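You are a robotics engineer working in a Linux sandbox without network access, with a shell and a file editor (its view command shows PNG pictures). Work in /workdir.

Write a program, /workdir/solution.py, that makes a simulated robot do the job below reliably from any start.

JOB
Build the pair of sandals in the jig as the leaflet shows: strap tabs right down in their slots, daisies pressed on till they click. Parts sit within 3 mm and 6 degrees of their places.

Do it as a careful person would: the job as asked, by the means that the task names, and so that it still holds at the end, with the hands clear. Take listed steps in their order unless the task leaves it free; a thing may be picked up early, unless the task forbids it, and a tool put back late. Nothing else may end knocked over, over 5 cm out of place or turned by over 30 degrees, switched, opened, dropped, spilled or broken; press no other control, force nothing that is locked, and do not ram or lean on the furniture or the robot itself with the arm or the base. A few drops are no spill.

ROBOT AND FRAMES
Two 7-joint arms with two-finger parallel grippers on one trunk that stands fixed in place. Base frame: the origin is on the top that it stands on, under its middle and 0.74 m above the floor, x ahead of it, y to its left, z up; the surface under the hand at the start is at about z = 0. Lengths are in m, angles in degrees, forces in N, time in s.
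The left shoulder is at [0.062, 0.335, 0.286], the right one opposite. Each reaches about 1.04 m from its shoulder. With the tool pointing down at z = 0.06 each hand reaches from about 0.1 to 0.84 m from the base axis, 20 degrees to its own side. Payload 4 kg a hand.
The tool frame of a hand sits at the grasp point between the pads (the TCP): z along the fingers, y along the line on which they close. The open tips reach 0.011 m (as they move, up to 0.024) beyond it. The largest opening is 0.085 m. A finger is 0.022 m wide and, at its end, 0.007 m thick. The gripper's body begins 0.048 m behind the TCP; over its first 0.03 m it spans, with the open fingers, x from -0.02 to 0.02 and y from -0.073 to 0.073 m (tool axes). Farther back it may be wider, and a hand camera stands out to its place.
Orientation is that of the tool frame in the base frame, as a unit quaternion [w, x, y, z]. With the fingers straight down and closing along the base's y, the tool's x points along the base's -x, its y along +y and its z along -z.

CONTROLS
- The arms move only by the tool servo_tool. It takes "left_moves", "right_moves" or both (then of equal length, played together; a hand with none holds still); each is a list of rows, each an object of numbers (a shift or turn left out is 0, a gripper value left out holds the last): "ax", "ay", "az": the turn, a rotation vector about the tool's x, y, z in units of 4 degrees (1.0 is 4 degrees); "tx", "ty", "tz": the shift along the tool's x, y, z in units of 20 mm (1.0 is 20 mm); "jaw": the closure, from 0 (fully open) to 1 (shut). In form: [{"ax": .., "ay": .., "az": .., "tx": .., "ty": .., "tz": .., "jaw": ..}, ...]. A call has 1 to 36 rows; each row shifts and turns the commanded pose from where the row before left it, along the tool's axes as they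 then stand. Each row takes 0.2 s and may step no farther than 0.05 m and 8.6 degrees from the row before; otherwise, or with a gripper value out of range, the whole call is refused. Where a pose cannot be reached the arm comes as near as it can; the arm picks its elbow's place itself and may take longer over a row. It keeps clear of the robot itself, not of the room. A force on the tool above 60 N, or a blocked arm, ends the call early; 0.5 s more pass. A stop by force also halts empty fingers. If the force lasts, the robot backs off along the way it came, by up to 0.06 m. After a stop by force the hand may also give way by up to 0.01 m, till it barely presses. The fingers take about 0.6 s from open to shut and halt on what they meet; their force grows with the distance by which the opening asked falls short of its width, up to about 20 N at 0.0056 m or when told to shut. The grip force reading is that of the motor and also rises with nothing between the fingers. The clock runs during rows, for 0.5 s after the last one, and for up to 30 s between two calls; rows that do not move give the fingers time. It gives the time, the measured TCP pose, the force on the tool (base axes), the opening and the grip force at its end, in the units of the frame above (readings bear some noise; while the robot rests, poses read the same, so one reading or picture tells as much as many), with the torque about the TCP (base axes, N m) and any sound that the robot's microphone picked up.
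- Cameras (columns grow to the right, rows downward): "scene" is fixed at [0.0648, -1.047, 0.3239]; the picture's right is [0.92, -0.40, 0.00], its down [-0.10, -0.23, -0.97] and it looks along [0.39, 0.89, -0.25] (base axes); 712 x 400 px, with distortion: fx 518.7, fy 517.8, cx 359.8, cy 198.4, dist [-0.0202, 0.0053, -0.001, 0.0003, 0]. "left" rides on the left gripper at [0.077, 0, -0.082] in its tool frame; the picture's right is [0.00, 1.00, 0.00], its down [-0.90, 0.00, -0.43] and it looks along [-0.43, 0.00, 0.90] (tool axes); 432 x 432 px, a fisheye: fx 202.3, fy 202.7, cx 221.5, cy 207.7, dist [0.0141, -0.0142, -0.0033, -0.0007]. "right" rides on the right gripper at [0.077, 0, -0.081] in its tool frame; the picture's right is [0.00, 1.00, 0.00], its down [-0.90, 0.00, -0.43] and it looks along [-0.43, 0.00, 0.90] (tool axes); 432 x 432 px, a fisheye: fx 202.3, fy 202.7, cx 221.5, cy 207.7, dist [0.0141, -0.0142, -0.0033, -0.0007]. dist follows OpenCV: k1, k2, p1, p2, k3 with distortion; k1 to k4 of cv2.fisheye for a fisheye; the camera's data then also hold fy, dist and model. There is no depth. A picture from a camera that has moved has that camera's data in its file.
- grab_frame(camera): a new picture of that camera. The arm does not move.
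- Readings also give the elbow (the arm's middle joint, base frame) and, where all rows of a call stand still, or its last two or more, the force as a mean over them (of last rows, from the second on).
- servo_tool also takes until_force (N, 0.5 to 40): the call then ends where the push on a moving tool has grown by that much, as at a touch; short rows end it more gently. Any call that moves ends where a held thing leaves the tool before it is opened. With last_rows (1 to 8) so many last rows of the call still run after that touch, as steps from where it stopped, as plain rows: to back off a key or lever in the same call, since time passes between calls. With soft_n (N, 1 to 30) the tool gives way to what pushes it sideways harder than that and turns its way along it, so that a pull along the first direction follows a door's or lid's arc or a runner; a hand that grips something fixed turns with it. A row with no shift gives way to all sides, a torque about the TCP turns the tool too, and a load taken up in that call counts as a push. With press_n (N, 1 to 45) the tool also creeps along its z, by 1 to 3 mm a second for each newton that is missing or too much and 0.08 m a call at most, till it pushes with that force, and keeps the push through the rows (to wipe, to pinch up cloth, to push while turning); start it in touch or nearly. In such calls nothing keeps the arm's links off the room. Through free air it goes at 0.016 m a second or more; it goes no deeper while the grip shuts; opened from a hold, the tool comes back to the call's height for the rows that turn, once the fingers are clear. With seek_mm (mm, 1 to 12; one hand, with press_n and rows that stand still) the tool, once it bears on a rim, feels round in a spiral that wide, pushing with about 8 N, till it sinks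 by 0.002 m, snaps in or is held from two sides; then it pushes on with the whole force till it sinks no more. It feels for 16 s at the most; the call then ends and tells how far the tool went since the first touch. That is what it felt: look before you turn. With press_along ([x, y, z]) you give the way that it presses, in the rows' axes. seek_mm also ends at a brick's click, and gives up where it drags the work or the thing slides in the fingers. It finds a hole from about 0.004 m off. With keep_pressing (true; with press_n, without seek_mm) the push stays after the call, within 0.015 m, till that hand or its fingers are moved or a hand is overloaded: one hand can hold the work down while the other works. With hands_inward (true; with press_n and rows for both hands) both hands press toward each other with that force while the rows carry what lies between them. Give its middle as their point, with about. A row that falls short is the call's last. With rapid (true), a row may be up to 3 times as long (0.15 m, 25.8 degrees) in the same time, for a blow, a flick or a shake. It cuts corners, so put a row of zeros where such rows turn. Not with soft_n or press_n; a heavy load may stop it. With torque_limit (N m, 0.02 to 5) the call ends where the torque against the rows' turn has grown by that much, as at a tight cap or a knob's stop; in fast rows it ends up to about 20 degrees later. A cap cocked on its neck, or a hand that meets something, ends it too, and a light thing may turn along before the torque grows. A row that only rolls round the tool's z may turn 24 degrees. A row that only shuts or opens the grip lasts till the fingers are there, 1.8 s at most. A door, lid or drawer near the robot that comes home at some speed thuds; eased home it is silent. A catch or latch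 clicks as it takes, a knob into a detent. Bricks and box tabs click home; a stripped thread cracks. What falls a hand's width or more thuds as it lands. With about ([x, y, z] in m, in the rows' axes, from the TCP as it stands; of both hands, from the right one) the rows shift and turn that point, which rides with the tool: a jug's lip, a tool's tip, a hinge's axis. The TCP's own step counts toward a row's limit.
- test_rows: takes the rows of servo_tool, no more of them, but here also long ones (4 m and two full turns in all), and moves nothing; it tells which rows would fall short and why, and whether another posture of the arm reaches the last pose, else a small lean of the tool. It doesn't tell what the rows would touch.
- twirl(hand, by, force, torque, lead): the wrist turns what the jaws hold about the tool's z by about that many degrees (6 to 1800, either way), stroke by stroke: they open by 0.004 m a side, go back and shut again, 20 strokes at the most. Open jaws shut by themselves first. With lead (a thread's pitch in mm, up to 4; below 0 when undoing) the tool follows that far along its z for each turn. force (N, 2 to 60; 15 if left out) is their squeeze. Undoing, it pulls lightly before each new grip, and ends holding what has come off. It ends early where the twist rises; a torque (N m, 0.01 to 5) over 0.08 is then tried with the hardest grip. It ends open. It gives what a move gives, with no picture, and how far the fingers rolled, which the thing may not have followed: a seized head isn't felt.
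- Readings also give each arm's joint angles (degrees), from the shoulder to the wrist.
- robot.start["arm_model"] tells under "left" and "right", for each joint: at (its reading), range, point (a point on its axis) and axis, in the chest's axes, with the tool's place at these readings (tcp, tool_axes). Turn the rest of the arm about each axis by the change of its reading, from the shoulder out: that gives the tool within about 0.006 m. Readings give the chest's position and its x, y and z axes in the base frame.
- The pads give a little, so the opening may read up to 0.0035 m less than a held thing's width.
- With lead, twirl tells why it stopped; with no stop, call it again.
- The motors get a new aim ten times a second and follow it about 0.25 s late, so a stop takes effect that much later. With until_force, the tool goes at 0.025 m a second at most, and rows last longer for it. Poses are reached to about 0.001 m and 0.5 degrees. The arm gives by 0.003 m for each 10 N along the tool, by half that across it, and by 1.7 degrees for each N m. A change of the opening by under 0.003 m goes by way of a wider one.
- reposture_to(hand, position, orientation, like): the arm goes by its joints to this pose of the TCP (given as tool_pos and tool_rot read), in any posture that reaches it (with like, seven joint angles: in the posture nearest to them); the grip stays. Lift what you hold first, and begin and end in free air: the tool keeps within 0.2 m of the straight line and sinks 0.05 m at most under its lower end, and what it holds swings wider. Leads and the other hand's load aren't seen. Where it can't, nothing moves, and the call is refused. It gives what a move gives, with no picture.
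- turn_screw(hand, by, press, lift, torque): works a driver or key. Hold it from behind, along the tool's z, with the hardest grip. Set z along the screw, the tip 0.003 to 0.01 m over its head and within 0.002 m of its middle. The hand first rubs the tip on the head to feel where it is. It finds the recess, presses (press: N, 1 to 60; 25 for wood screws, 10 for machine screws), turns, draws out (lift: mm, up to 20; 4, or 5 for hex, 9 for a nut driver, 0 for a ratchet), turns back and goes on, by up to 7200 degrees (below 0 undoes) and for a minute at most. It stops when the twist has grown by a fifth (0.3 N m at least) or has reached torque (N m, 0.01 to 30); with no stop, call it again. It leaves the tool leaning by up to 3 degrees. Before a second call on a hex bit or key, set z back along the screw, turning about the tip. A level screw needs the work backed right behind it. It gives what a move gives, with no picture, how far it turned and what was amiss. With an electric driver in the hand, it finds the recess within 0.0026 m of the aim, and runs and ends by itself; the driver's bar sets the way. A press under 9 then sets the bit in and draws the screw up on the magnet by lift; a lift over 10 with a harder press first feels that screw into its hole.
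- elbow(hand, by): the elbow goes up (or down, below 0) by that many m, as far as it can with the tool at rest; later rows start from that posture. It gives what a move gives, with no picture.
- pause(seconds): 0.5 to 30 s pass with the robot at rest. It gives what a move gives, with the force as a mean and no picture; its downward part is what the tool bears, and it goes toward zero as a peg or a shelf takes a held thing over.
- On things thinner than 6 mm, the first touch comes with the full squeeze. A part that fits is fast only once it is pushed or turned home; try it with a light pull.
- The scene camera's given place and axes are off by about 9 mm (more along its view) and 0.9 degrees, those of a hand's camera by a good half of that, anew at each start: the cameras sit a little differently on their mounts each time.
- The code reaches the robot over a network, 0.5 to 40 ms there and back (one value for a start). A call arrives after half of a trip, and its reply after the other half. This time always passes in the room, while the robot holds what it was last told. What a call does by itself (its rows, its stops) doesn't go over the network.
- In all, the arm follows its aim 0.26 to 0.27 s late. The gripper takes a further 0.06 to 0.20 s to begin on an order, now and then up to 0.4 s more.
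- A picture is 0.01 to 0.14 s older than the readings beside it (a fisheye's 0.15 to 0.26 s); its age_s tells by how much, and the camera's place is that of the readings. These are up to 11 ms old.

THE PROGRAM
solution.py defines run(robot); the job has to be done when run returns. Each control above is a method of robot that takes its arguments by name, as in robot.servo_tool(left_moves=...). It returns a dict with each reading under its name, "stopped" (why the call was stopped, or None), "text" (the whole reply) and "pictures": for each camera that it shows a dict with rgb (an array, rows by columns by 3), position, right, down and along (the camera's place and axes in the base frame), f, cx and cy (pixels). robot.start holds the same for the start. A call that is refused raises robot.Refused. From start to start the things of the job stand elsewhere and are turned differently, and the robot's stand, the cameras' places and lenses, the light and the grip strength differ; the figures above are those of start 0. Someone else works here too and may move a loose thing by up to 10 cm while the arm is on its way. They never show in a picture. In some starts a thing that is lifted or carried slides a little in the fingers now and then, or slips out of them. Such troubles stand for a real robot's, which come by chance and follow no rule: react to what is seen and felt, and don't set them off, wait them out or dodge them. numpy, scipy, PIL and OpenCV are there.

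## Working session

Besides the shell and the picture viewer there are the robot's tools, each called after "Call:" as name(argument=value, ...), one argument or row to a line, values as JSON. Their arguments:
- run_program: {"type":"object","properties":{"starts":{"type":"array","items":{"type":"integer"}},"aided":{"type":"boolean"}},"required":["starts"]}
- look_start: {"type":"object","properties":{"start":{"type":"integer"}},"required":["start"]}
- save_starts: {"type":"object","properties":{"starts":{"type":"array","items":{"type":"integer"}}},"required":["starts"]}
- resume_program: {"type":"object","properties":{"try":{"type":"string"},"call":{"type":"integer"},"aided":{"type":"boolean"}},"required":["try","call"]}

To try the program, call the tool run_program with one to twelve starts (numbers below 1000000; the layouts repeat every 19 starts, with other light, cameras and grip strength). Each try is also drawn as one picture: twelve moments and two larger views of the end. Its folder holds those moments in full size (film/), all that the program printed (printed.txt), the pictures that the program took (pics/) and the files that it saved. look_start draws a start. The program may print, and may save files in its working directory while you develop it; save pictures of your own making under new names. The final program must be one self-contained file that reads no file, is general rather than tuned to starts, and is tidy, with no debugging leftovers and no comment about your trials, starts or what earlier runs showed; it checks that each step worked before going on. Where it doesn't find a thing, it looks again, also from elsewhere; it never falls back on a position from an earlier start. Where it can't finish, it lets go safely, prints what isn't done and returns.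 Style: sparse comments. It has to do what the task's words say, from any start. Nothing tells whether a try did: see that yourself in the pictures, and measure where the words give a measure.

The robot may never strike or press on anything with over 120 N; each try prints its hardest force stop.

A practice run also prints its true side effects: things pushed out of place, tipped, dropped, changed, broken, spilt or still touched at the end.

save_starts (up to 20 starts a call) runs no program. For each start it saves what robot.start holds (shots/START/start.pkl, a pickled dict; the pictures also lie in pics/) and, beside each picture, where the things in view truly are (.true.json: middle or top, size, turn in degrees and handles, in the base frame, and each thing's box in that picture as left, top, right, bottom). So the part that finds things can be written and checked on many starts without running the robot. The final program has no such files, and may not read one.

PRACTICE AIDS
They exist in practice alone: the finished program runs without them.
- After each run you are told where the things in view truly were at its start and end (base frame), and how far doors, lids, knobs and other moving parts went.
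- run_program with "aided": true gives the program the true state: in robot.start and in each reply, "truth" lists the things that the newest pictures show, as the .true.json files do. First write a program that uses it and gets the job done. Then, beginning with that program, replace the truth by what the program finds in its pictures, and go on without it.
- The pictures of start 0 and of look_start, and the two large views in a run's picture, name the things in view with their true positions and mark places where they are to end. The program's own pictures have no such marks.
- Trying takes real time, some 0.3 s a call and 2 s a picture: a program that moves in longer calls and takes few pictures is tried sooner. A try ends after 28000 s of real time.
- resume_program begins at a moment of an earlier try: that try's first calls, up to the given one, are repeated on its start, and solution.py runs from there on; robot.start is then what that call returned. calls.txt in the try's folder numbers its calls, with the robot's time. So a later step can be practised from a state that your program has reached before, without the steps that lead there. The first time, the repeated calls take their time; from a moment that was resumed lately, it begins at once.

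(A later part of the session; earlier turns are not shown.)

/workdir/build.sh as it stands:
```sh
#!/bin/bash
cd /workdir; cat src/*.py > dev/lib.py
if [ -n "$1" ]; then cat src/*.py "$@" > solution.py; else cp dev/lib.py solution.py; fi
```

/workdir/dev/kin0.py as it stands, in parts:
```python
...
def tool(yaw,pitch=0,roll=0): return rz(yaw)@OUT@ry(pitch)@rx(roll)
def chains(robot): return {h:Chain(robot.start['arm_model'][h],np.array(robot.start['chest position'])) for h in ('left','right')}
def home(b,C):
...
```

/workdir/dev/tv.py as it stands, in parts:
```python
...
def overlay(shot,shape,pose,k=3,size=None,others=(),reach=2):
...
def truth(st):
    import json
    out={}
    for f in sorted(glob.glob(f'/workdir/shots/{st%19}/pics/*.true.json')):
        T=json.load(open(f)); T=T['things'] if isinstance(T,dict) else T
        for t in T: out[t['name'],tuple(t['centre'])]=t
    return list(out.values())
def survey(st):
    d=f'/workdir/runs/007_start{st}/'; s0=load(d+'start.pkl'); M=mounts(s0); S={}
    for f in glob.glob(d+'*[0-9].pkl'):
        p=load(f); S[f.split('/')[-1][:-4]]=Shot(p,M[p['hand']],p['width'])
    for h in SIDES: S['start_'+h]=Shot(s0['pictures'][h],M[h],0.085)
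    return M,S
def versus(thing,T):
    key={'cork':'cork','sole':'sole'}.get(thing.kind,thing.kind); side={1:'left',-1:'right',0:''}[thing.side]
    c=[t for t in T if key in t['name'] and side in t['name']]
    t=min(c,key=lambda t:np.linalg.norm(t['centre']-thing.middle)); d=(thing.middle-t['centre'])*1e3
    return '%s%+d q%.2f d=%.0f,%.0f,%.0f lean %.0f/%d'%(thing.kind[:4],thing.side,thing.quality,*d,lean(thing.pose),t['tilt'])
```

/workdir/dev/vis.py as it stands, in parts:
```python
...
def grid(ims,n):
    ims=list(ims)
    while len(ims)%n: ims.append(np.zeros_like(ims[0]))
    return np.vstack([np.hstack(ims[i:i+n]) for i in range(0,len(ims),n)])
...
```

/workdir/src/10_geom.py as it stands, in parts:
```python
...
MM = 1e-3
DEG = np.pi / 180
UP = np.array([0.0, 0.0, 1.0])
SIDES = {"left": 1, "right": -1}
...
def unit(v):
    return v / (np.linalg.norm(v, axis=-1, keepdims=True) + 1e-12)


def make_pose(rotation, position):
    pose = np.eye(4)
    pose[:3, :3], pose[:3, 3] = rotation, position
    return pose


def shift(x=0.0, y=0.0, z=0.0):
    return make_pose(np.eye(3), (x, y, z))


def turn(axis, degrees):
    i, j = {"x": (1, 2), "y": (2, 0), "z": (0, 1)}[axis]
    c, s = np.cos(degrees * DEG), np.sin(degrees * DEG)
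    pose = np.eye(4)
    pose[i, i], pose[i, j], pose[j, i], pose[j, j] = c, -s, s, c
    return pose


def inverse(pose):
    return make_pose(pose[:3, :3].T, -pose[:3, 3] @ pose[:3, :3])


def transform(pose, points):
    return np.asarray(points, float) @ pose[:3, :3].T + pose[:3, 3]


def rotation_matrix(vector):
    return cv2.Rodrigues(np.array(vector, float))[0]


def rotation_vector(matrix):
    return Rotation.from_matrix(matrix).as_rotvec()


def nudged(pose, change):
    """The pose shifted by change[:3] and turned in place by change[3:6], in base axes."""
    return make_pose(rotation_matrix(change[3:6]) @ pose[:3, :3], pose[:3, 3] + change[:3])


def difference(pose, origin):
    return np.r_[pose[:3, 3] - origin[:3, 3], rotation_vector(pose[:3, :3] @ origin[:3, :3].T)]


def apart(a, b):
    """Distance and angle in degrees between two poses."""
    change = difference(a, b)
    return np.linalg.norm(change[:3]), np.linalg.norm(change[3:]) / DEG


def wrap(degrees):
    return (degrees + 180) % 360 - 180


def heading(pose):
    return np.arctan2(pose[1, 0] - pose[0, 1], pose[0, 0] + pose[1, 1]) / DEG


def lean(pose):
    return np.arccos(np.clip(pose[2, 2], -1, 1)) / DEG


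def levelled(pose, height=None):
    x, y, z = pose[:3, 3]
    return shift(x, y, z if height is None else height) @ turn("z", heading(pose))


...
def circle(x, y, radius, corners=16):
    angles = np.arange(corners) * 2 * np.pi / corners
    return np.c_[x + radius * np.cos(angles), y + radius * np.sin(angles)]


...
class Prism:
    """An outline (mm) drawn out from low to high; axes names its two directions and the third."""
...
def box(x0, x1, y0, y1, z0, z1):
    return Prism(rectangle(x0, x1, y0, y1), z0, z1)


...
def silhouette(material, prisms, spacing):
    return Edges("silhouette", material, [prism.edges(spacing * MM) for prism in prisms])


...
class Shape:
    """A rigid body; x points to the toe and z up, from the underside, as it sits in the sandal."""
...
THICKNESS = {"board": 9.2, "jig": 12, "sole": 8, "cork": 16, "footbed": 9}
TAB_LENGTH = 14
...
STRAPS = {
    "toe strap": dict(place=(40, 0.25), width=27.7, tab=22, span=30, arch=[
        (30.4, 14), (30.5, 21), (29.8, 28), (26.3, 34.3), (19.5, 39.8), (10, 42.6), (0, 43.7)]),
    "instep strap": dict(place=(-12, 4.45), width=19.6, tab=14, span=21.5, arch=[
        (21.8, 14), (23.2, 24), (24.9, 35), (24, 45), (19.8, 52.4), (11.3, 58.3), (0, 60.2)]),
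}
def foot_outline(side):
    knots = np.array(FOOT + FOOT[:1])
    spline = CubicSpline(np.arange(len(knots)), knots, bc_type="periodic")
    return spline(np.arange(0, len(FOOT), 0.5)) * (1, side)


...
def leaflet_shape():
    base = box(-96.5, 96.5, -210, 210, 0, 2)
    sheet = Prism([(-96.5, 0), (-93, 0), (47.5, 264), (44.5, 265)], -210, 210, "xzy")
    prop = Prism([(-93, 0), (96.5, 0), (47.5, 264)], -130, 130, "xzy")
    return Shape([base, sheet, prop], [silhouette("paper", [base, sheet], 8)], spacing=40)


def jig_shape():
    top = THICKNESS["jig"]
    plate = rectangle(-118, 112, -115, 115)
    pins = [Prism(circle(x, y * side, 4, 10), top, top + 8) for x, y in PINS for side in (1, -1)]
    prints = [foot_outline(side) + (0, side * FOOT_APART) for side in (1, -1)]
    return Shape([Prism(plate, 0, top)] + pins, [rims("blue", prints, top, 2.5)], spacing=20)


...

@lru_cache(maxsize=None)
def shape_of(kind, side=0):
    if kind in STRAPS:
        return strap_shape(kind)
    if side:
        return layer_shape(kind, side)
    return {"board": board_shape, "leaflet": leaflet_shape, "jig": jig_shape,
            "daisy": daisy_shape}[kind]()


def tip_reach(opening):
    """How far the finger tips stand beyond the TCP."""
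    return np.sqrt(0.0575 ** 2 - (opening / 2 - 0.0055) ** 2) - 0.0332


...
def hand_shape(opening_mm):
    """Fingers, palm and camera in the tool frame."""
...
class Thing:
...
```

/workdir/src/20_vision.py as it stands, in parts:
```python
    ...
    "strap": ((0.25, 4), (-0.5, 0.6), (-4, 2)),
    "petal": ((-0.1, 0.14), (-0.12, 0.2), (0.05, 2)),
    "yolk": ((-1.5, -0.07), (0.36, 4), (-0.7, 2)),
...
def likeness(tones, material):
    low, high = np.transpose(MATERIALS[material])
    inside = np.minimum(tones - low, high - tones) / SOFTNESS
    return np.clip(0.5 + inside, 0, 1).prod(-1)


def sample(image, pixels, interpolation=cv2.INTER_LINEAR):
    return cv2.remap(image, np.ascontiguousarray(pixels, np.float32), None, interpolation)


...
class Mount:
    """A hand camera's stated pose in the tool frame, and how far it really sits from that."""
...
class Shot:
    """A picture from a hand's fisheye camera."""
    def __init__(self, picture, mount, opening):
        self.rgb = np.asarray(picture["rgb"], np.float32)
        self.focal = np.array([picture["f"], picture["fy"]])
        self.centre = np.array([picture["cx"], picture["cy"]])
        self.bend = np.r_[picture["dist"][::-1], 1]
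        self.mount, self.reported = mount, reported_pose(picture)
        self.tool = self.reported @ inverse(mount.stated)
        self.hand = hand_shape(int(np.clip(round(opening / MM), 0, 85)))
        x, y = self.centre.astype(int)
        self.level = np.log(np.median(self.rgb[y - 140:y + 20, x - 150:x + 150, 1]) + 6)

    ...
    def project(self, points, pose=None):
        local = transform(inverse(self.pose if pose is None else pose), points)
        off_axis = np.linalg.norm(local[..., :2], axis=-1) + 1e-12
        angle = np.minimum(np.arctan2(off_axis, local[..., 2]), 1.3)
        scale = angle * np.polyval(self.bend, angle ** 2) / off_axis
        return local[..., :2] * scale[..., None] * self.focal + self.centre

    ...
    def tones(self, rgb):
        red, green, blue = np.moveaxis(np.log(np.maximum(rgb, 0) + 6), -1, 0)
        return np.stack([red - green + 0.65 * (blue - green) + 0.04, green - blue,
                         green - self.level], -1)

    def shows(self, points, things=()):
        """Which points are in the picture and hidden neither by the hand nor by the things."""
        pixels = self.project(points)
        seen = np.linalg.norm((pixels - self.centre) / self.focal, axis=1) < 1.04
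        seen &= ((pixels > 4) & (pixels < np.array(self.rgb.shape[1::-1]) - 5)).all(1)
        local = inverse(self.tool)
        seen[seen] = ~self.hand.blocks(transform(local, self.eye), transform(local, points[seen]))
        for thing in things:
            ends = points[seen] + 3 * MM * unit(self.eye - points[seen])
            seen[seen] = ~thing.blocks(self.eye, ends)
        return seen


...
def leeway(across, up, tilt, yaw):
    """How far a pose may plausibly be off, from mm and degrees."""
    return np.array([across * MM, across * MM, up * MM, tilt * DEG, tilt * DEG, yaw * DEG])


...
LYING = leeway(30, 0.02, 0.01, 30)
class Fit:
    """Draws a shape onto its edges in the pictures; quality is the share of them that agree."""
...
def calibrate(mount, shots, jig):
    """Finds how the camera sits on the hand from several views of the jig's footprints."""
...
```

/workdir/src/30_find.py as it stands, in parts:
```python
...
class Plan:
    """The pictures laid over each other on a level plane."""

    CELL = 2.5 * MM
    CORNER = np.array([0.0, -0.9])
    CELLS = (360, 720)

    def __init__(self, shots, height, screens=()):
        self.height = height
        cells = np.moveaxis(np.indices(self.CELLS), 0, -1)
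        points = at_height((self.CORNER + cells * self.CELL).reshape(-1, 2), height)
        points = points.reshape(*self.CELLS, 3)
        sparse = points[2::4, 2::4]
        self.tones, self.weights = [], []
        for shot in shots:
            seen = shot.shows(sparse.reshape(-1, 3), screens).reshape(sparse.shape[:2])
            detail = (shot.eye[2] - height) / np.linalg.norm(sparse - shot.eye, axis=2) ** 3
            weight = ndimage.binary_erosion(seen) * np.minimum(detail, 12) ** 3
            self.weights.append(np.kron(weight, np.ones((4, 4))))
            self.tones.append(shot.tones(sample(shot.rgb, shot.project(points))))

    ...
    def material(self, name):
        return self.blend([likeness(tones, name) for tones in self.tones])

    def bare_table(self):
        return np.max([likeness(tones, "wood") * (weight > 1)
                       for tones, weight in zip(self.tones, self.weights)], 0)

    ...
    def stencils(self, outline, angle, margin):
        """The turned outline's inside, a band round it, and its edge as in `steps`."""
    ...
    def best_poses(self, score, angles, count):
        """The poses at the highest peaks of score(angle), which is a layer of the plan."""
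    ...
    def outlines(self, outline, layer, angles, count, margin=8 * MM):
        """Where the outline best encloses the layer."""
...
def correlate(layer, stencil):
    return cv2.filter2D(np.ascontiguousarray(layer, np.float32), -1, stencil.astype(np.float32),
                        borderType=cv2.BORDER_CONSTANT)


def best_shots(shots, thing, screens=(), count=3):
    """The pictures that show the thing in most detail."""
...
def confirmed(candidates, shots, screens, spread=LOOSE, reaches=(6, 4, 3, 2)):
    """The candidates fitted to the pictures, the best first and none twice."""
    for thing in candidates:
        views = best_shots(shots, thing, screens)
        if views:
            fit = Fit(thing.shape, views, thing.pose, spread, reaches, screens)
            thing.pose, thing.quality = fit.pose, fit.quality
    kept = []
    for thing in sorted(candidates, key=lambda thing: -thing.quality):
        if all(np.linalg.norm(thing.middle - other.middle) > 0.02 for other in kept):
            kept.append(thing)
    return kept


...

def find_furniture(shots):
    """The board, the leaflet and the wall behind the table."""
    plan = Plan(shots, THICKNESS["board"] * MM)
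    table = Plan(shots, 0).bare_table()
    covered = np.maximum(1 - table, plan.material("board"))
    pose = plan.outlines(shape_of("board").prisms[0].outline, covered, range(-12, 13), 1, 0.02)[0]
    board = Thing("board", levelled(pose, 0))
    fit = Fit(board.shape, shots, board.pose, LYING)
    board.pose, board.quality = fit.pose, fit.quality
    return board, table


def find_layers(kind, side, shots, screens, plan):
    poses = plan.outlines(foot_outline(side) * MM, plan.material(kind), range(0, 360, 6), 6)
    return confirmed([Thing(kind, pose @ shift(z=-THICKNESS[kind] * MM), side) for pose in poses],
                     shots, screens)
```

View /workdir/v/a.png

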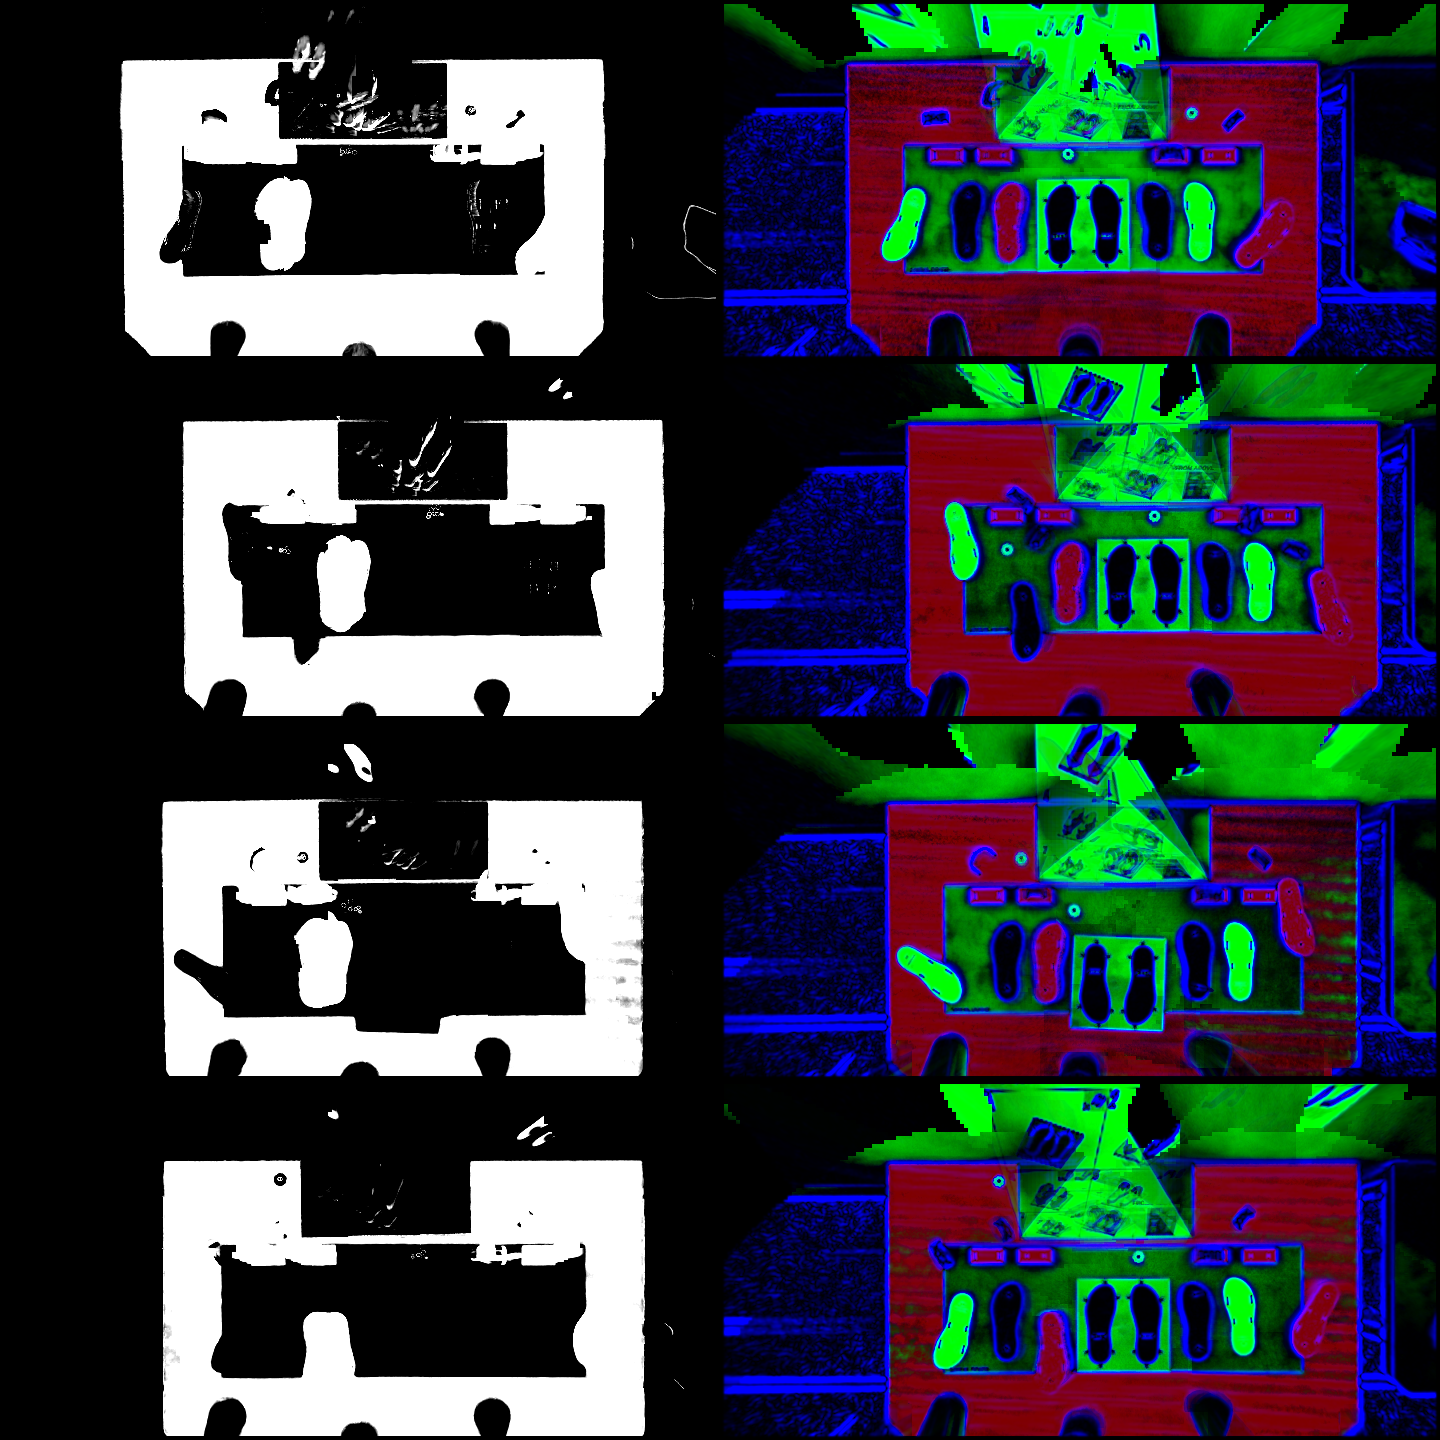

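```bash
cd /workdir && python3 - <<'E'
s=open('src/30_find.py').read()
i=s.index("def find_furniture")
s=s[:i]+'''def find_furniture(shots):
    """The board, the leaflet, and the wall that rises behind the table."""
    plan = Plan(shots, 0)
    table = plan.bare_table()

    def cover(kind, layer, margin):
        def score(angle):
            inside, band, _ = plan.stencils(shape_of(kind).prisms[0].outline, angle, margin)
            return correlate(layer, inside - band)
        return Thing(kind, plan.best_poses(score, range(-20, 21), 1)[0])

    board = cover("board", np.maximum(1 - table, plan.material("board")), 0.01)
    board.pose = Fit(board.shape, shots, board.pose, LYING).pose
    local = transform(inverse(board.pose), plan.points)
    beyond = local[..., 0] > board.shape.most[0]
    strip = beyond & (np.abs(local[..., 1]) < board.shape.most[1])
    widths = np.bincount((local[strip][:, 0] / plan.CELL).astype(int), table[strip])
    edge = (np.argmax(widths[:-4] - widths[4:]) + 2) * plan.CELL
    leaflet = cover("leaflet", (1 - table) * beyond * (local[..., 0] < edge + 0.01), 0.008)
    return board, leaflet, Thing("wall", board.pose @ shift(x=edge))


def find_layers(kind, shots, screens, height):
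    plan = Plan(shots, height + THICKNESS[kind] * MM, screens)
    layer = plan.material(kind)
    candidates = [Thing(kind, levelled(pose, height), side) for side in (1, -1)
                  for pose in plan.outlines(foot_outline(side) * MM, layer, range(0, 360, 6), 5)]
    return confirmed(candidates, shots, screens)


def find_daisies(kind, shots, screens, height):
    plan = Plan(shots, height + 7 * MM, screens)
    petal, yolk = plan.material("petal"), plan.material("yolk")
    heart, ring, _ = plan.stencils(circle(0, 0, 5 * MM), 0, 6 * MM)
    around = plan.stencils(circle(0, 0, 15 * MM), 0, 6 * MM)[1]
    score = correlate(petal, ring) * (correlate(yolk, heart - around) + correlate(petal, ring - around))
    candidates = [Thing(kind, levelled(pose, height) @ turn("z", angle))
                  for pose in plan.best_poses(lambda _: score, [0], 6) for angle in (0, 15, 30)]
    return confirmed(candidates, shots, screens, leeway(10, 10, 10, 30), (4, 3, 2, 2))


def strap_poses(kind, shots, place):
    """Poses in which a strap near the place best covers the patches of its colour."""
    shape = shape_of(kind)
    points = (shape.skin - shape.middle)[::len(shape.skin) // 120]
    rests = [turn("y", 0), turn("y", 90), turn("y", -90), turn("y", 180), turn("x", 90), turn("x", -90)]
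    turns = np.array([(turn("z", yaw) @ rest)[:3, :3] for rest in rests for yaw in range(0, 180, 45)])
    middles = np.tile(place, (len(turns), 1))
    patches = []
    for shot in shots:
        sight = place - shot.eye
        axes = np.linalg.svd(sight[None])[2][1:]
        rays = shot.rays(np.argwhere(likeness(shot.tones(shot.rgb), kind) > 0.4)[:, ::-1])
        patch = rays @ axes.T * (sight @ sight) / np.maximum(rays @ sight, 1e-6)[:, None]
        patch = patch[np.linalg.norm(patch, axis=1) < 0.06]
        if len(patch) > 20:
            patches.append((shot.eye, sight, axes, patch[::1 + len(patch) // 130]))
    if not patches:
        return []
    for _ in range(25):
        arms = points @ turns.transpose(0, 2, 1)
        normal, pull, cost = np.diag([0.1] * 3 + [4e-5] * 3), 0, 0
        for eye, sight, axes, patch in patches:
            offsets = arms + middles[:, None] - eye
            drawn = offsets @ axes.T * ((sight @ sight) / (offsets @ sight))[..., None]
            gaps = ((drawn ** 2).sum(2)[..., None] - 2 * drawn @ patch.T + (patch ** 2).sum(1))
            nearest = gaps.argmin(1)[..., None]
            miss = np.hstack([patch[gaps.argmin(2)] - drawn, patch - np.take_along_axis(drawn, nearest, 1)])
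            levers = np.cross(np.hstack([arms, np.take_along_axis(arms, nearest, 1)])[:, :, None], axes)
            slope = np.concatenate([np.broadcast_to(axes, levers.shape), levers], 3)
            size = np.linalg.norm(miss, axis=2)
            weight = np.clip(size / (2 * MM) - 0.7, 0.02, 1) / (1 + (size / 0.012) ** 2) / size.shape[1]
            normal = normal + np.einsum("hpai,hpaj->hij", slope * weight[..., None, None], slope)
            pull = pull + np.einsum("hpai,hpa->hi", slope, miss * weight[..., None])
            cost = cost + np.clip(size, 2 * MM, 10 * MM).mean(1)
        change = np.linalg.solve(normal, pull[..., None])[..., 0] * 1.3
        middles = middles + change[:, :3]
        turns = Rotation.from_rotvec(change[:, 3:]).as_matrix() @ turns
    return [make_pose(turns[i], middles[i]) @ shift(*-shape.middle) for i in np.argsort(cost)[:5]]


def find_straps(kind, shots, screens, height):
    plan = Plan(shots, height + 0.025, screens)
    amount = 4 * ndimage.gaussian_filter(plan.material(kind), 0.022 / plan.CELL)
    amount *= amount == ndimage.maximum_filter(amount, 9)
    candidates = []
    for place in plan.best_poses(lambda _: amount, [0], 3):
        views = best_shots(shots, Thing(kind, levelled(place, height)), screens)
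        candidates += [Thing(kind, pose) for pose in strap_poses(kind, views, place[:3, 3])]
    return confirmed(candidates, shots, screens, reaches=(4, 3, 2, 2))


def find_parts(kind, shots, screens, height=6 * MM):
    """All parts of a kind that rest at about that height, the surest first."""
    finder = find_straps if kind in STRAPS else find_daisies if kind == "daisy" else find_layers
    return finder(kind, shots, screens, height)
'''
s=s.replace("""        points = points.reshape(*self.CELLS, 3)
        sparse = points[2::4, 2::4]""","""        self.points = points.reshape(*self.CELLS, 3)
        sparse = self.points[2::4, 2::4]""").replace("shot.project(points))))","shot.project(self.points))))")
open('src/30_find.py','w').write(s)
s=open('src/10_geom.py').read()
s=s.replace('''def jig_shape():''','''def wall_shape():
    return Shape([box(8, 200, -1000, 1000, 0, 1000)], spacing=500)


def jig_shape():''').replace('''"jig": jig_shape,
            "daisy"''','''"wall": wall_shape,
            "jig": jig_shape, "daisy"''')
open('src/10_geom.py','w').write(s)
s=open('src/20_vision.py').read()
s=s.replace('''    "petal":''','''    "toe strap": ((0.72, 4), (-0.5, 0.6), (-4, 2)),
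    "instep strap": ((0.28, 0.78), (-0.5, 0.3), (-4, 2)),
    "petal":''')
open('src/20_vision.py','w').write(s)
E
./build.sh; cat > /tmp/a.py <<'E'
import sys;sys.path.insert(0,'dev')
from tv import *
ims=[]
for st in (20,24,31,36):
    M,S=survey(st); T=truth(st); t=time.time()
    j=[t for t in T if 'jig' in t['name']][0]; J=shift(*j['centre'][:2],0.0092)@turn('z',j['yaw']+90)@shift(x=.003)
    for h in SIDES: calibrate(M[h],[S[f'jig_{h}{i}'] for i in range(4)],J)
    shots=list(S.values()); t=time.time()
    board,leaf,wall=find_furniture(shots); print(st,versus(board,T),versus(leaf,T),(inverse(board.pose)@wall.pose)[0,3],time.time()-t)
    for kind in ('toe strap','instep strap','daisy'):
        t=time.time(); c=find_parts(kind,shots,[leaf]); print([versus(x,T) for x in c[:3]],'%.1f'%(time.time()-t))
        for x in c[:2]: ims.append(overlay(best_shots(shots,x,[leaf])[0],x.shape,x.pose,4,(240,240)))
cv2.imwrite('v/a.png',grid(ims,6))
E
python3 /tmp/a.py
```

```text
20 boar+0 q0.00 d=1,1,-1 lean 0/0 leaf+0 q0.00 d=1,3,-1 lean 0/0 0.3750000000000001 1.9436352252960205
['toe +0 q0.62 d=0,-0,-2 lean 13/0', 'toe +0 q0.54 d=-2,2,-1 lean 6/0'] 1.7
['inst+0 q0.77 d=1,3,-0 lean 175/178', 'inst+0 q0.68 d=3,1,-6 lean 5/0', 'inst+0 q0.40 d=-85,156,4 lean 57/0'] 2.0Traceback (most recent call last):
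  File "/tmp/a.py", line 11, in <module>
    t=time.time(); c=find_parts(kind,shots,[leaf]); print([versus(x,T) for x in c[:3]],'%.1f'%(time.time()-t))
                     ~~~~~~~~~~^^^^^^^^^^^^^^^^^^^
  File "/workdir/dev/lib.py", line 844, in find_parts
    return finder(kind, shots, screens, height)
  File "/workdir/dev/lib.py", line 784, in find_daisies
    score = correlate(petal, ring) * (correlate(yolk, heart - around) + correlate(petal, ring - around))
                                                      ~~~~~~^~~~~~~~
ValueError: operands could not be broadcast together with shapes (13,13) (21,21) 
```

View /workdir/v/a.png

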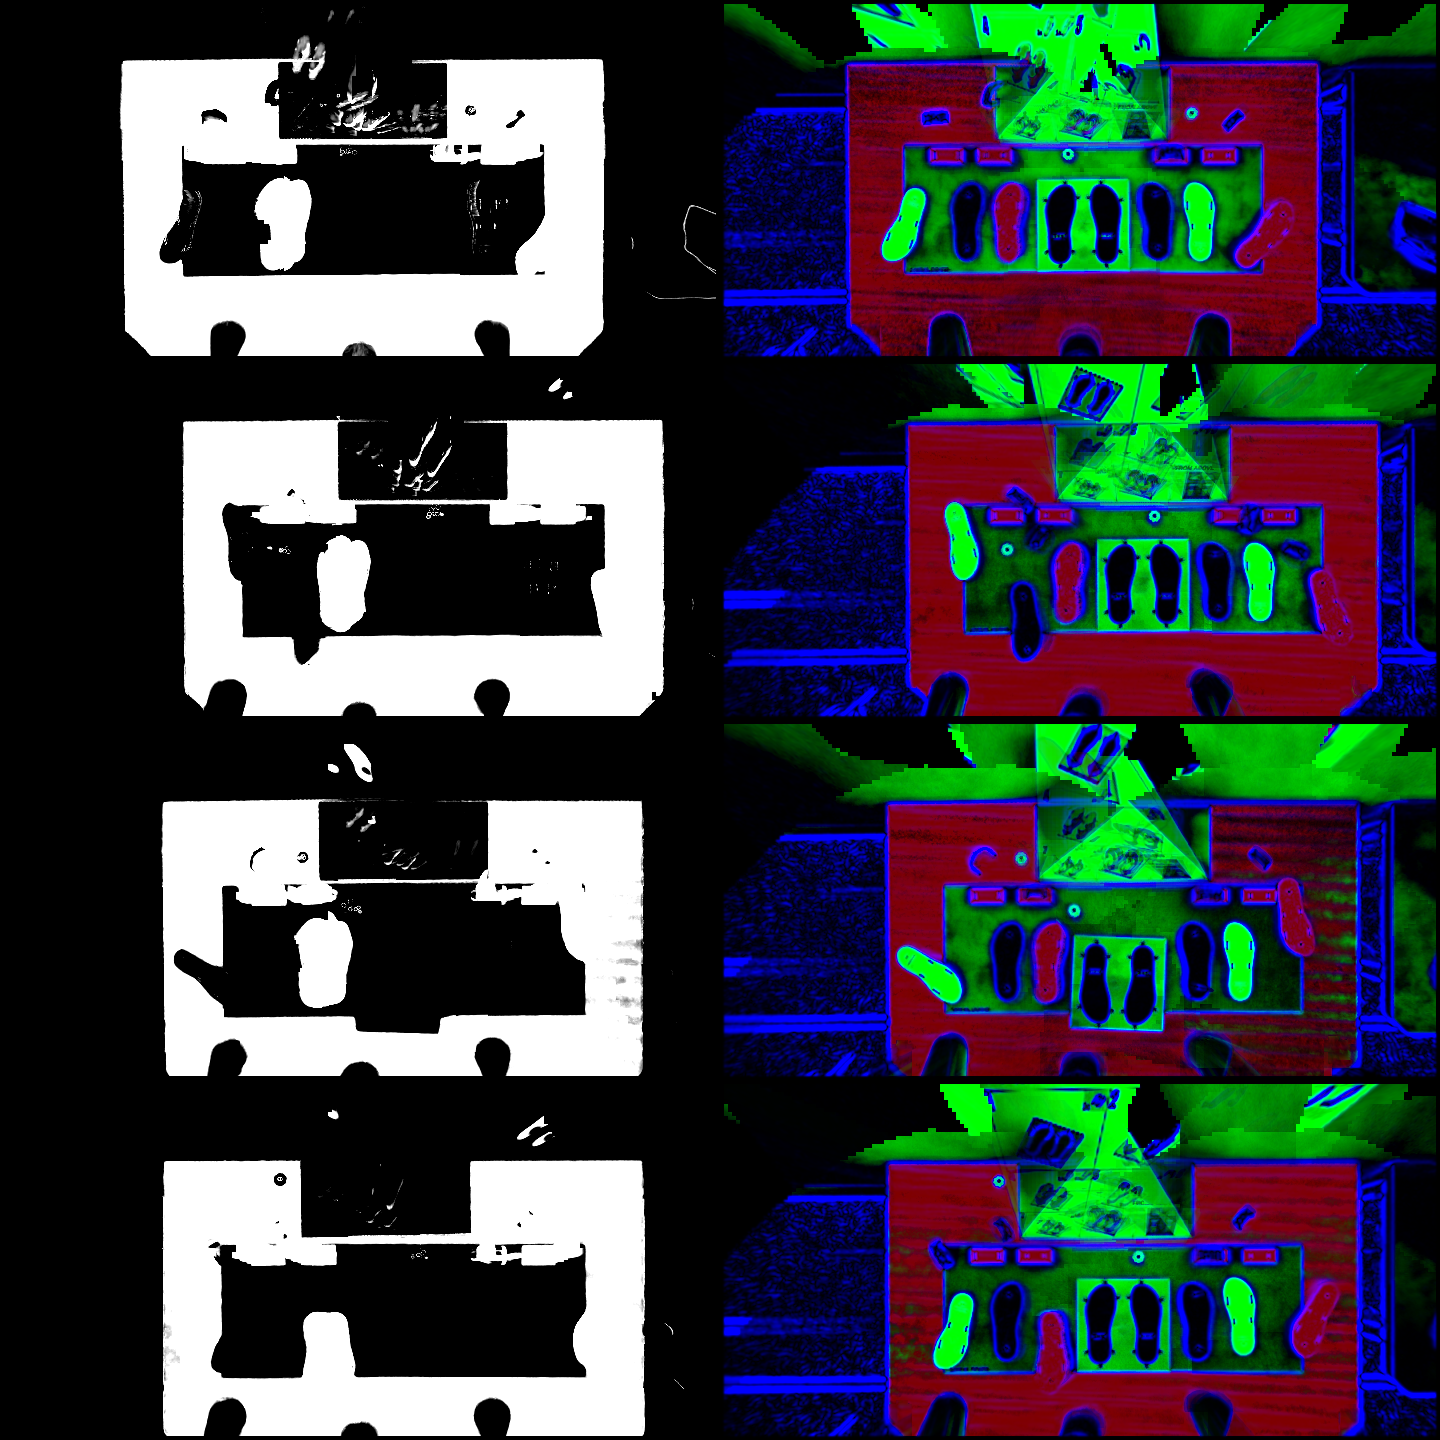

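```bash
cd /workdir && python3 - <<'E'
s=open('src/30_find.py').read()
s=s.replace("""    score = correlate(petal, ring) * (correlate(yolk, heart - around) + correlate(petal, ring - around))
""","""    white = correlate(petal, ring)
    score = white * (correlate(yolk, heart) + white - correlate(petal, around))
""")
open('src/30_find.py','w').write(s)
E
./build.sh; python3 /tmp/a.py
```

```text
20 boar+0 q0.00 d=1,1,-1 lean 0/0 leaf+0 q0.00 d=1,3,-1 lean 0/0 0.3750000000000001 1.7546117305755615
['toe +0 q0.62 d=0,-0,-2 lean 13/0', 'toe +0 q0.54 d=-2,2,-1 lean 6/0'] 1.6
['inst+0 q0.77 d=1,3,-0 lean 175/178', 'inst+0 q0.68 d=3,1,-6 lean 5/0', 'inst+0 q0.40 d=-85,156,4 lean 57/0'] 1.9
['dais+0 q0.89 d=-0,0,-1 lean 2/0', 'dais+0 q0.80 d=-1,2,-0 lean 3/0', 'dais+0 q0.18 d=-284,37,0 lean 6/0'] 1.6
24 boar+0 q0.00 d=1,1,-1 lean 0/0 leaf+0 q0.00 d=1,3,-1 lean 0/0 0.3700000000000001 1.6874301433563232
['toe +0 q0.61 d=-1,1,-2 lean 9/9', 'toe +0 q0.57 d=7,1,-3 lean 38/0'] 1.6
['inst+0 q0.73 d=1,-0,-2 lean 4/0', 'inst+0 q0.57 d=1,0,-4 lean 2/0', 'inst+0 q0.54 d=83,113,-14 lean 96/0'] 2.2
['dais+0 q0.78 d=-2,1,1 lean 2/0', 'dais+0 q0.66 d=-0,1,-4 lean 3/0', 'dais+0 q0.21 d=105,139,-7 lean 4/0'] 1.6
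31 boar+0 q0.00 d=1,-1,-1 lean 0/0 leaf+0 q0.00 d=-14,798,-1 lean 0/0 0.3725 1.7640528678894043
['toe +0 q0.71 d=1,-0,-2 lean 8/0', 'toe +0 q0.58 d=1,3,-2 lean 94/90'] 1.6
['inst+0 q0.73 d=1,0,-3 lean 0/0', 'inst+0 q0.65 d=3,0,-4 lean 9/0', 'inst+0 q0.54 d=-92,118,8 lean 120/0'] 2.4
['dais+0 q0.77 d=-4,-2,3 lean 3/0', 'dais+0 q0.70 d=1,2,-2 lean 2/0', 'dais+0 q0.38 d=324,-212,5 lean 4/0'] 1.4
36 boar+0 q0.00 d=0,1,-1 lean 0/0 leaf+0 q0.00 d=4,1,-1 lean 0/0 0.36999999999999994 1.6810855865478516
['toe +0 q0.78 d=-1,1,-2 lean 11/9', 'toe +0 q0.56 d=1,-0,-1 lean 9/0'] 1.6
['inst+0 q0.78 d=1,0,-1 lean 2/0', 'inst+0 q0.67 d=0,1,-3 lean 1/0', 'inst+0 q0.30 d=-84,81,7 lean 110/0'] 2.4
['dais+0 q0.94 d=192,347,-13 lean 0/0', 'dais+0 q0.91 d=0,1,-0 lean 3/0', 'dais+0 q0.18 d=-274,77,4 lean 2/0'] 1.7
```

```bash
cd /workdir && python3 - <<'E'
s=open('src/10_geom.py').read()
i=s.index("@lru_cache(maxsize=None)\ndef hand_shape")
s=s[:i]+'''def both_fingers(outline, half_width):
    return [Prism(np.array(outline) * (side, 1), -half_width, half_width, "yzx") for side in (1, -1)]


@lru_cache(maxsize=None)
def hand_shapes(opening_mm):
    """The finger ends, and the rest of the hand up to the wrist, in the tool frame."""
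    y, z = opening_mm / 2, tip_reach(opening_mm * MM) / MM
    pad = [(y, z), (y + 7, z), (y + 7, z - 5), (y + 13, z - 7), (y + 14, z - 38), (y, z - 38)]
    knuckle = (np.interp(opening_mm, (0, 42, 85), (64, 70, 72)), -64 - opening_mm / 3.4)
    link = [(y + 1, z - 37), (y + 31, z - 42), knuckle, (knuckle[0] - 8, knuckle[1] - 6), (8, -84)]
    palm = [(-25, -48), (25, -48), (43, -80), (43, -100), (-43, -100), (-43, -80)]
    body = both_fingers(link, 19.5) + [Prism(palm, -22, 22, "yzx"), box(-57, 34, -20, 20, -122, -80)]
    wrist = [box(55, 100, -21, 21, -120, -80), box(0, 66, -46, 46, -165, -130),
             Prism(circle(0, 0, 40), -135, -100), Prism(circle(0, 0, 50), -360, -135)]
    return Shape(both_fingers(pad, 11), spacing=5), Shape(body, spacing=12), Shape(wrist, spacing=16)


def hand_things(tool, opening):
    return [Body(shape, tool) for shape in hand_shapes(int(np.clip(round(opening / MM), 0, 85)))]


class Body:
    def __init__(self, shape, pose):
        self.shape, self.pose = shape, pose

    @property
    def middle(self):
        return transform(self.pose, self.shape.middle)

    def local(self, points):
        return (points - self.pose[:3, 3]) @ self.pose[:3, :3]

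    def blocks(self, eye, targets):
        return self.shape.blocks(self.local(eye), self.local(targets))

    def outside(self, local):
        return np.maximum(self.shape.least - local, local - self.shape.most).max(-1)

    def gap(self, other, within):
        """The distance between the two bodies, or `within` if that is less."""
        pairs = ((self, other), (other, self))
        if any(a.outside(a.local(b.middle)) > b.shape.radius + within for a, b in pairs):
            return within
        for a, b in pairs:
            points = transform(inverse(a.pose) @ b.pose, b.shape.skin)
            points = points[a.outside(points) < max(within, 0)]
            for prism in a.shape.prisms if len(points) else ():
                within = min(within, prism.distance(points, max(within, 0)).min())
        return within


class Thing(Body):
    def __init__(self, kind, pose, side=0):
        super().__init__(shape_of(kind, side), pose)
        self.kind, self.side, self.quality = kind, side, 0.0
'''
s=s.replace('''def jig_shape():''','''def trunk_shape():
    posts = [Prism(circle(60, y, 55), 0, 340) for y in (330, -330)]
    return Shape(posts + [Prism(circle(0, 0, 45), 0, 900)], spacing=40)


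def jig_shape():''').replace('''"jig": jig_shape, "daisy"''','''"trunk": trunk_shape, "jig": jig_shape, "daisy"''')
s=s.replace('''return Shape([base, sheet, prop], [silhouette("paper", [base, sheet], 8)], spacing=40)''','''return Shape([base, sheet, prop], spacing=16)''')
open('src/10_geom.py','w').write(s)
s=open('src/20_vision.py').read()
s=s.replace("self.hand = hand_shape(int(np.clip(round(opening / MM), 0, 85)))","self.hand = hand_things(self.tool, opening)[:2]")
s=s.replace('''        local = inverse(self.tool)
        seen[seen] = ~self.hand.blocks(transform(local, self.eye), transform(local, points[seen]))
''','''        for body in self.hand:
            seen[seen] = ~body.blocks(self.eye, points[seen])
''')
open('src/20_vision.py','w').write(s)
s=open('src/30_find.py').read()
s=s.replace('''    beyond = local[..., 0] > board.shape.most[0]
    strip = beyond & (np.abs(local[..., 1]) < board.shape.most[1])''','''    strip = (local[..., 0] > board.shape.most[0]) & (np.abs(local[..., 1]) < board.shape.most[1])''').replace("(1 - table) * beyond *","(1 - table) * strip *")
s=s.replace('''            thing.pose, thing.quality = fit.pose, fit.quality
''','''            thing.pose, thing.quality = fit.pose, fit.quality
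            if thing.kind in STRAPS:
                pixels = views[0].project(transform(thing.pose, thing.shape.skin))
                coloured = likeness(views[0].tones(sample(views[0].rgb, pixels[None])), thing.kind)
                thing.quality *= min(1, coloured.mean() / 0.5) ** 2
''')
open('src/30_find.py','w').write(s)
E
cat > src/40_arm.py <<'E'


# ---------------------------------------------------------------- the arms

UPPER_ARM, FOREARM, HAND = 0.4208, 0.3143, 0.3095
WIDEST = 0.085
DOWN = turn("x", 180)


class Setback(Exception):
    """A step did not go as it was meant to."""


def pointing_down(x, y, z, yaw=0.0):
    return shift(x, y, z) @ turn("z", yaw) @ DOWN


def straight(start, end, step=0.04):
    change = difference(end, start)
    distance, angle = apart(end, start)
    count = int(max(distance / step, angle / 7)) + 1
    return [nudged(start, change * (i + 1) / count) for i in range(count)]


class Arm:
    def __init__(self, robot, name):
        self.robot, self.name, self.side = robot, name, SIDES[name]
        axes = robot.start["arm_model"][name]["point"]
        self.shoulder = np.add(robot.start["chest position"], (*axes[0][:2], axes[1][2]))
        self.read(robot.start)
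        self.mount = Mount(robot.start["pictures"][name], self.pose[:3, 3])
        self.held, self.grip = None, None

    def read(self, reply):
        w, x, y, z = reply[f"{self.name}_tool_rot"]
        self.pose = make_pose(Rotation.from_quat([x, y, z, w]).as_matrix(), reply[f"{self.name}_tool_pos"])
        self.opening = reply[f"{self.name}_gripper_width"]
        self.force = np.array(reply[f"{self.name}_wrist_force"])
        self.joints = np.array(reply[f"{self.name}_joint angles"])
        self.reply = reply

    def look(self):
        picture = self.robot.grab_frame(camera=self.name)["pictures"][self.name]
        shot = Shot(picture, self.mount, self.opening)
        self.pose = shot.tool
        keep(self, picture)  #dbg
        return shot

    def bearing(self, point):
        x, y = (point - self.shoulder)[:2]
        return np.arctan2(y, x) / DEG

    def skeleton(self, tool):
        """Shoulder, elbow (held upward), wrist and TCP."""
        wrist = tool[:3, 3] - HAND * tool[:3, 2]
        span = np.linalg.norm(wrist - self.shoulder)
        out = (wrist - self.shoulder) / span
        along = (span ** 2 + UPPER_ARM ** 2 - FOREARM ** 2) / (2 * span)
        rise = np.sqrt(max(UPPER_ARM ** 2 - along ** 2, 0)) * unit(UP - out[2] * out)
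        return np.array([self.shoulder, self.shoulder + along * out + rise, wrist, tool[:3, 3]])

    def twist(self, tool):
        """How far the hand is turned from having its camera on the far side."""
        return wrap(heading(tool @ DOWN) - self.bearing(tool[:3, 3] - HAND * tool[:3, 2]))

    def strain(self, tool):
        """How awkward the pose is for the arm; infinite where a joint comes near its stop."""
        tilt = lean(tool @ DOWN)
        if tilt > 72:
            return np.inf
        shoulder, elbow, wrist, _ = self.skeleton(tool)
        span, radius = np.linalg.norm(wrist - shoulder), np.linalg.norm((wrist - shoulder)[:2])
        bend = np.arccos(np.clip(unit(wrist - elbow) @ tool[:3, 2], -1, 1)) / DEG
        twist = abs(self.twist(tool)) + 0.6 * tilt
        if not (0.262 < span < 0.71 and radius > 0.15 and bend < 108 and twist < 160):
            return np.inf
        if abs(self.bearing(wrist)) > 110:
            return np.inf
        tight = max(0.30 - span, span - 0.65, 0.2 - radius, 0) / 0.04
        return (twist / 140) ** 4 + tight ** 2 + max(bend - 90, 15 - bend, 0) / 20

    def sweep(self, waypoints):
        """Poses a row apart through the waypoints, turning the way that the wrist can."""
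        states = []
        for pose in waypoints:
            yaw = self.bearing(pose[:3, 3] - HAND * pose[:3, 2]) + self.twist(pose)
            tilt = rotation_vector((turn("z", -yaw) @ pose @ DOWN)[:3, :3]) / DEG
            states.append(np.r_[pose[:3, 3], tilt, yaw])
        legs = np.diff(states, axis=0)
        rows = np.maximum(np.linalg.norm(legs[:, :3], axis=1) / 0.04, np.linalg.norm(legs[:, 3:], axis=1) / 7)
        poses = []
        for first, leg, count in zip(states, legs, np.ceil(rows - 0.01).astype(int)):
            for state in first + leg * np.linspace(0, 1, count + 1)[1:, None]:
                tilt = make_pose(rotation_matrix(state[3:6] * DEG), 0)
                poses.append(shift(*state[:3]) @ turn("z", state[6]) @ tilt @ DOWN)
        return poses

    def follow(self, poses, opening=None, still=2, **options):
        rows, last = [], self.pose
        for goal in poses:
            for pose in straight(last, goal) if apart(goal, last)[1] > 8.5 else [goal]:
                step = inverse(last) @ pose
                values = np.r_[step[:3, 3] / 0.02, rotation_vector(step[:3, :3]) / (4 * DEG)]
                rows.append(dict(zip(("tx", "ty", "tz", "ax", "ay", "az"), values.tolist())))
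                last = pose
        rows += [{} for _ in range(still)]
        if opening is not None:
            rows[0]["jaw"] = float(np.clip(1 - opening / WIDEST, 0, 1))
        for first in range(0, len(rows), 36):
            self.read(self.robot.servo_tool(**{f"{self.name}_moves": rows[first:first + 36]}, **options))
            trace(self, last, len(rows), options)  #dbg
            if self.reply["stopped"]:
                return False
        return True

    def move(self, goal, step=0.04, **options):
        return self.follow(straight(self.pose, goal, step), **options)

    def set_opening(self, opening):
        self.follow([], opening)

    def push(self, force, rows, direction=-UP, **options):
        along = (direction @ self.pose[:3, :3]).tolist()
        self.follow([], still=rows, press_n=force, press_along=along, **options)

    def unwind(self, x, y, z):
        """Goes by the joints to a posture with the elbow up and the wrist straight."""
        bearing = self.bearing(np.array([x, y, z]))
        tool = pointing_down(x, y, z, bearing)
        upper, fore = np.arccos(unit(np.diff(self.skeleton(tool), axis=0))[:2, 2]) / DEG
        like = np.array([-self.side * bearing, upper, 0, fore - upper, 0, 180 - fore, 0])
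        orientation = np.roll(Rotation.from_matrix(tool[:3, :3]).as_quat(), 1)
        self.read(self.robot.reposture_to(hand=self.name, position=tool[:3, 3].tolist(),
                                          orientation=orientation.tolist(), like=like.tolist()))
        self.follow([])
E
cat > src/50_plan.py <<'E'


# ---------------------------------------------------------------- grasps and clear ways

Grasp = namedtuple("Grasp", "tool width opening cost final")


def make_grasps(tip, attitude, width, cost, final):
    """Grasps with the finger tips' middle at `tip` (mm), the camera on either side."""
    tool = shift(*np.multiply(tip, MM)) @ attitude @ DOWN @ shift(z=-tip_reach(width * MM))
    return [Grasp(tool @ turn("z", flip), width * MM, min(WIDEST, (width + play) * MM), cost + extra, final)
            for flip in (0, 180) for play, extra in ((18, 0), (8, 0.6))]


def flat_grasps(x, y, yaw, width, pitches, cost=0.0):
    grasps = []
    for pitch in pitches:
        rise = 11 * np.sin(pitch * DEG)
        tip = transform(turn("z", yaw), (-np.clip(rise, -6, 6), 0, 1.3 + abs(rise))) + (x, y, 0)
        grasps += make_grasps(tip, turn("z", yaw) @ turn("y", pitch), width,
                              cost + abs(pitch) / 12, abs(pitch) <= 20)
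    return grasps


def strap_grasps(kind):
    """Across the legs, coming from any side."""
    half = STRAPS[kind]["width"] / 2
    width, height = 2 * shape_of(kind).most[1] / MM, STRAPS[kind]["widest"]
    grasps = []
    for pitch in range(-165, 181, 15):
        attitude = turn("y", pitch)
        tip, *corners = transform(attitude, [(0, 0, -10), (11, 0, -10), (-11, 0, -10)]) + (0, 0, height)
        if abs(pitch) <= 15:
            tip[2] += max(0, TAB_LENGTH + 1.5 - min(corner[2] for corner in corners))
        elif abs(pitch) < 165:
            way = -np.sign(pitch)
            tip[0] -= way * max(0, max(way * corner[0] for corner in corners) - half + 1.5)
        grasps += make_grasps(tip, attitude, width, 0.7 * bool(pitch), abs(pitch) <= 15)
    return grasps


@lru_cache(maxsize=None)
def grasps_for(kind, side):
    if kind in STRAPS:
        return strap_grasps(kind)
    if kind == "daisy":
        return [grasp for yaw in np.arange(22.5, 180, 45)
                for grasp in flat_grasps(0, 0, yaw, 27, (0, 15, -15, 30, -30, 45, -45))]
    return flat_grasps(-22, 4.6 * side, 0, 55.4, (0, 10, -10, 20, -20, 30, -30))


class Scene:
    """What stands on the table, as last seen."""

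    def __init__(self):
        self.fixtures = [Thing("trunk", np.eye(4))]
        self.board = self.leaflet = self.jig = None
        self.loose, self.built = [], {}

    def things(self, without=None):
        things = [self.board, self.leaflet, self.jig, *self.loose, *self.built.values()]
        return [thing for thing in things if thing is not None and thing is not without]

    def screens(self, without=None):
        """The things tall enough to hide others."""
        return [thing for thing in self.things(without) if thing.kind in ("leaflet", "daisy", *STRAPS)]

    def room(self, body, within, without=None):
        within = min(within, (body.shape.skin @ body.pose[2, :3]).min() + body.pose[2, 3])
        for thing in self.fixtures + self.things(without):
            within = thing.gap(body, within)
        return within

    def hand_room(self, tool, opening, within, without=None):
        for body, margin in zip(hand_things(tool, opening), (0, 4 * MM, 7 * MM)):
            within = self.room(body, within + margin, without) - margin
            if within < -3 * MM:
                break
        return within

    def is_clear(self, tool, grasp, part):
        """Whether the hand can come in along its fingers and close on the part there."""
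        stages = [(0, grasp.width)] + [(back, grasp.opening) for back in (0, 0.015, 0.04, STAND_OFF)]
        return all(self.hand_room(tool @ shift(z=-back), opening, MM, part) > 0.4 * MM
                   for back, opening in stages)

    def free_spots(self, radius):
        """Places on the board with nothing near them, the most open first."""
        points = np.vstack([transform(thing.pose, thing.shape.skin) for thing in self.things()[1:]])
        nearest = cKDTree(points[:, :2])
        spots = transform(self.board.pose, [(x, y, THICKNESS["board"] * MM) for x in (-0.05, 0, 0.04)
                                            for y in np.arange(-0.36, 0.37, 0.04)])
        gaps = nearest.query(spots[:, :2])[0]
        return [spots[i] for i in np.argsort(-gaps) if gaps[i] > radius]


STAND_OFF = 0.07
E
```

```text
(no output)
```

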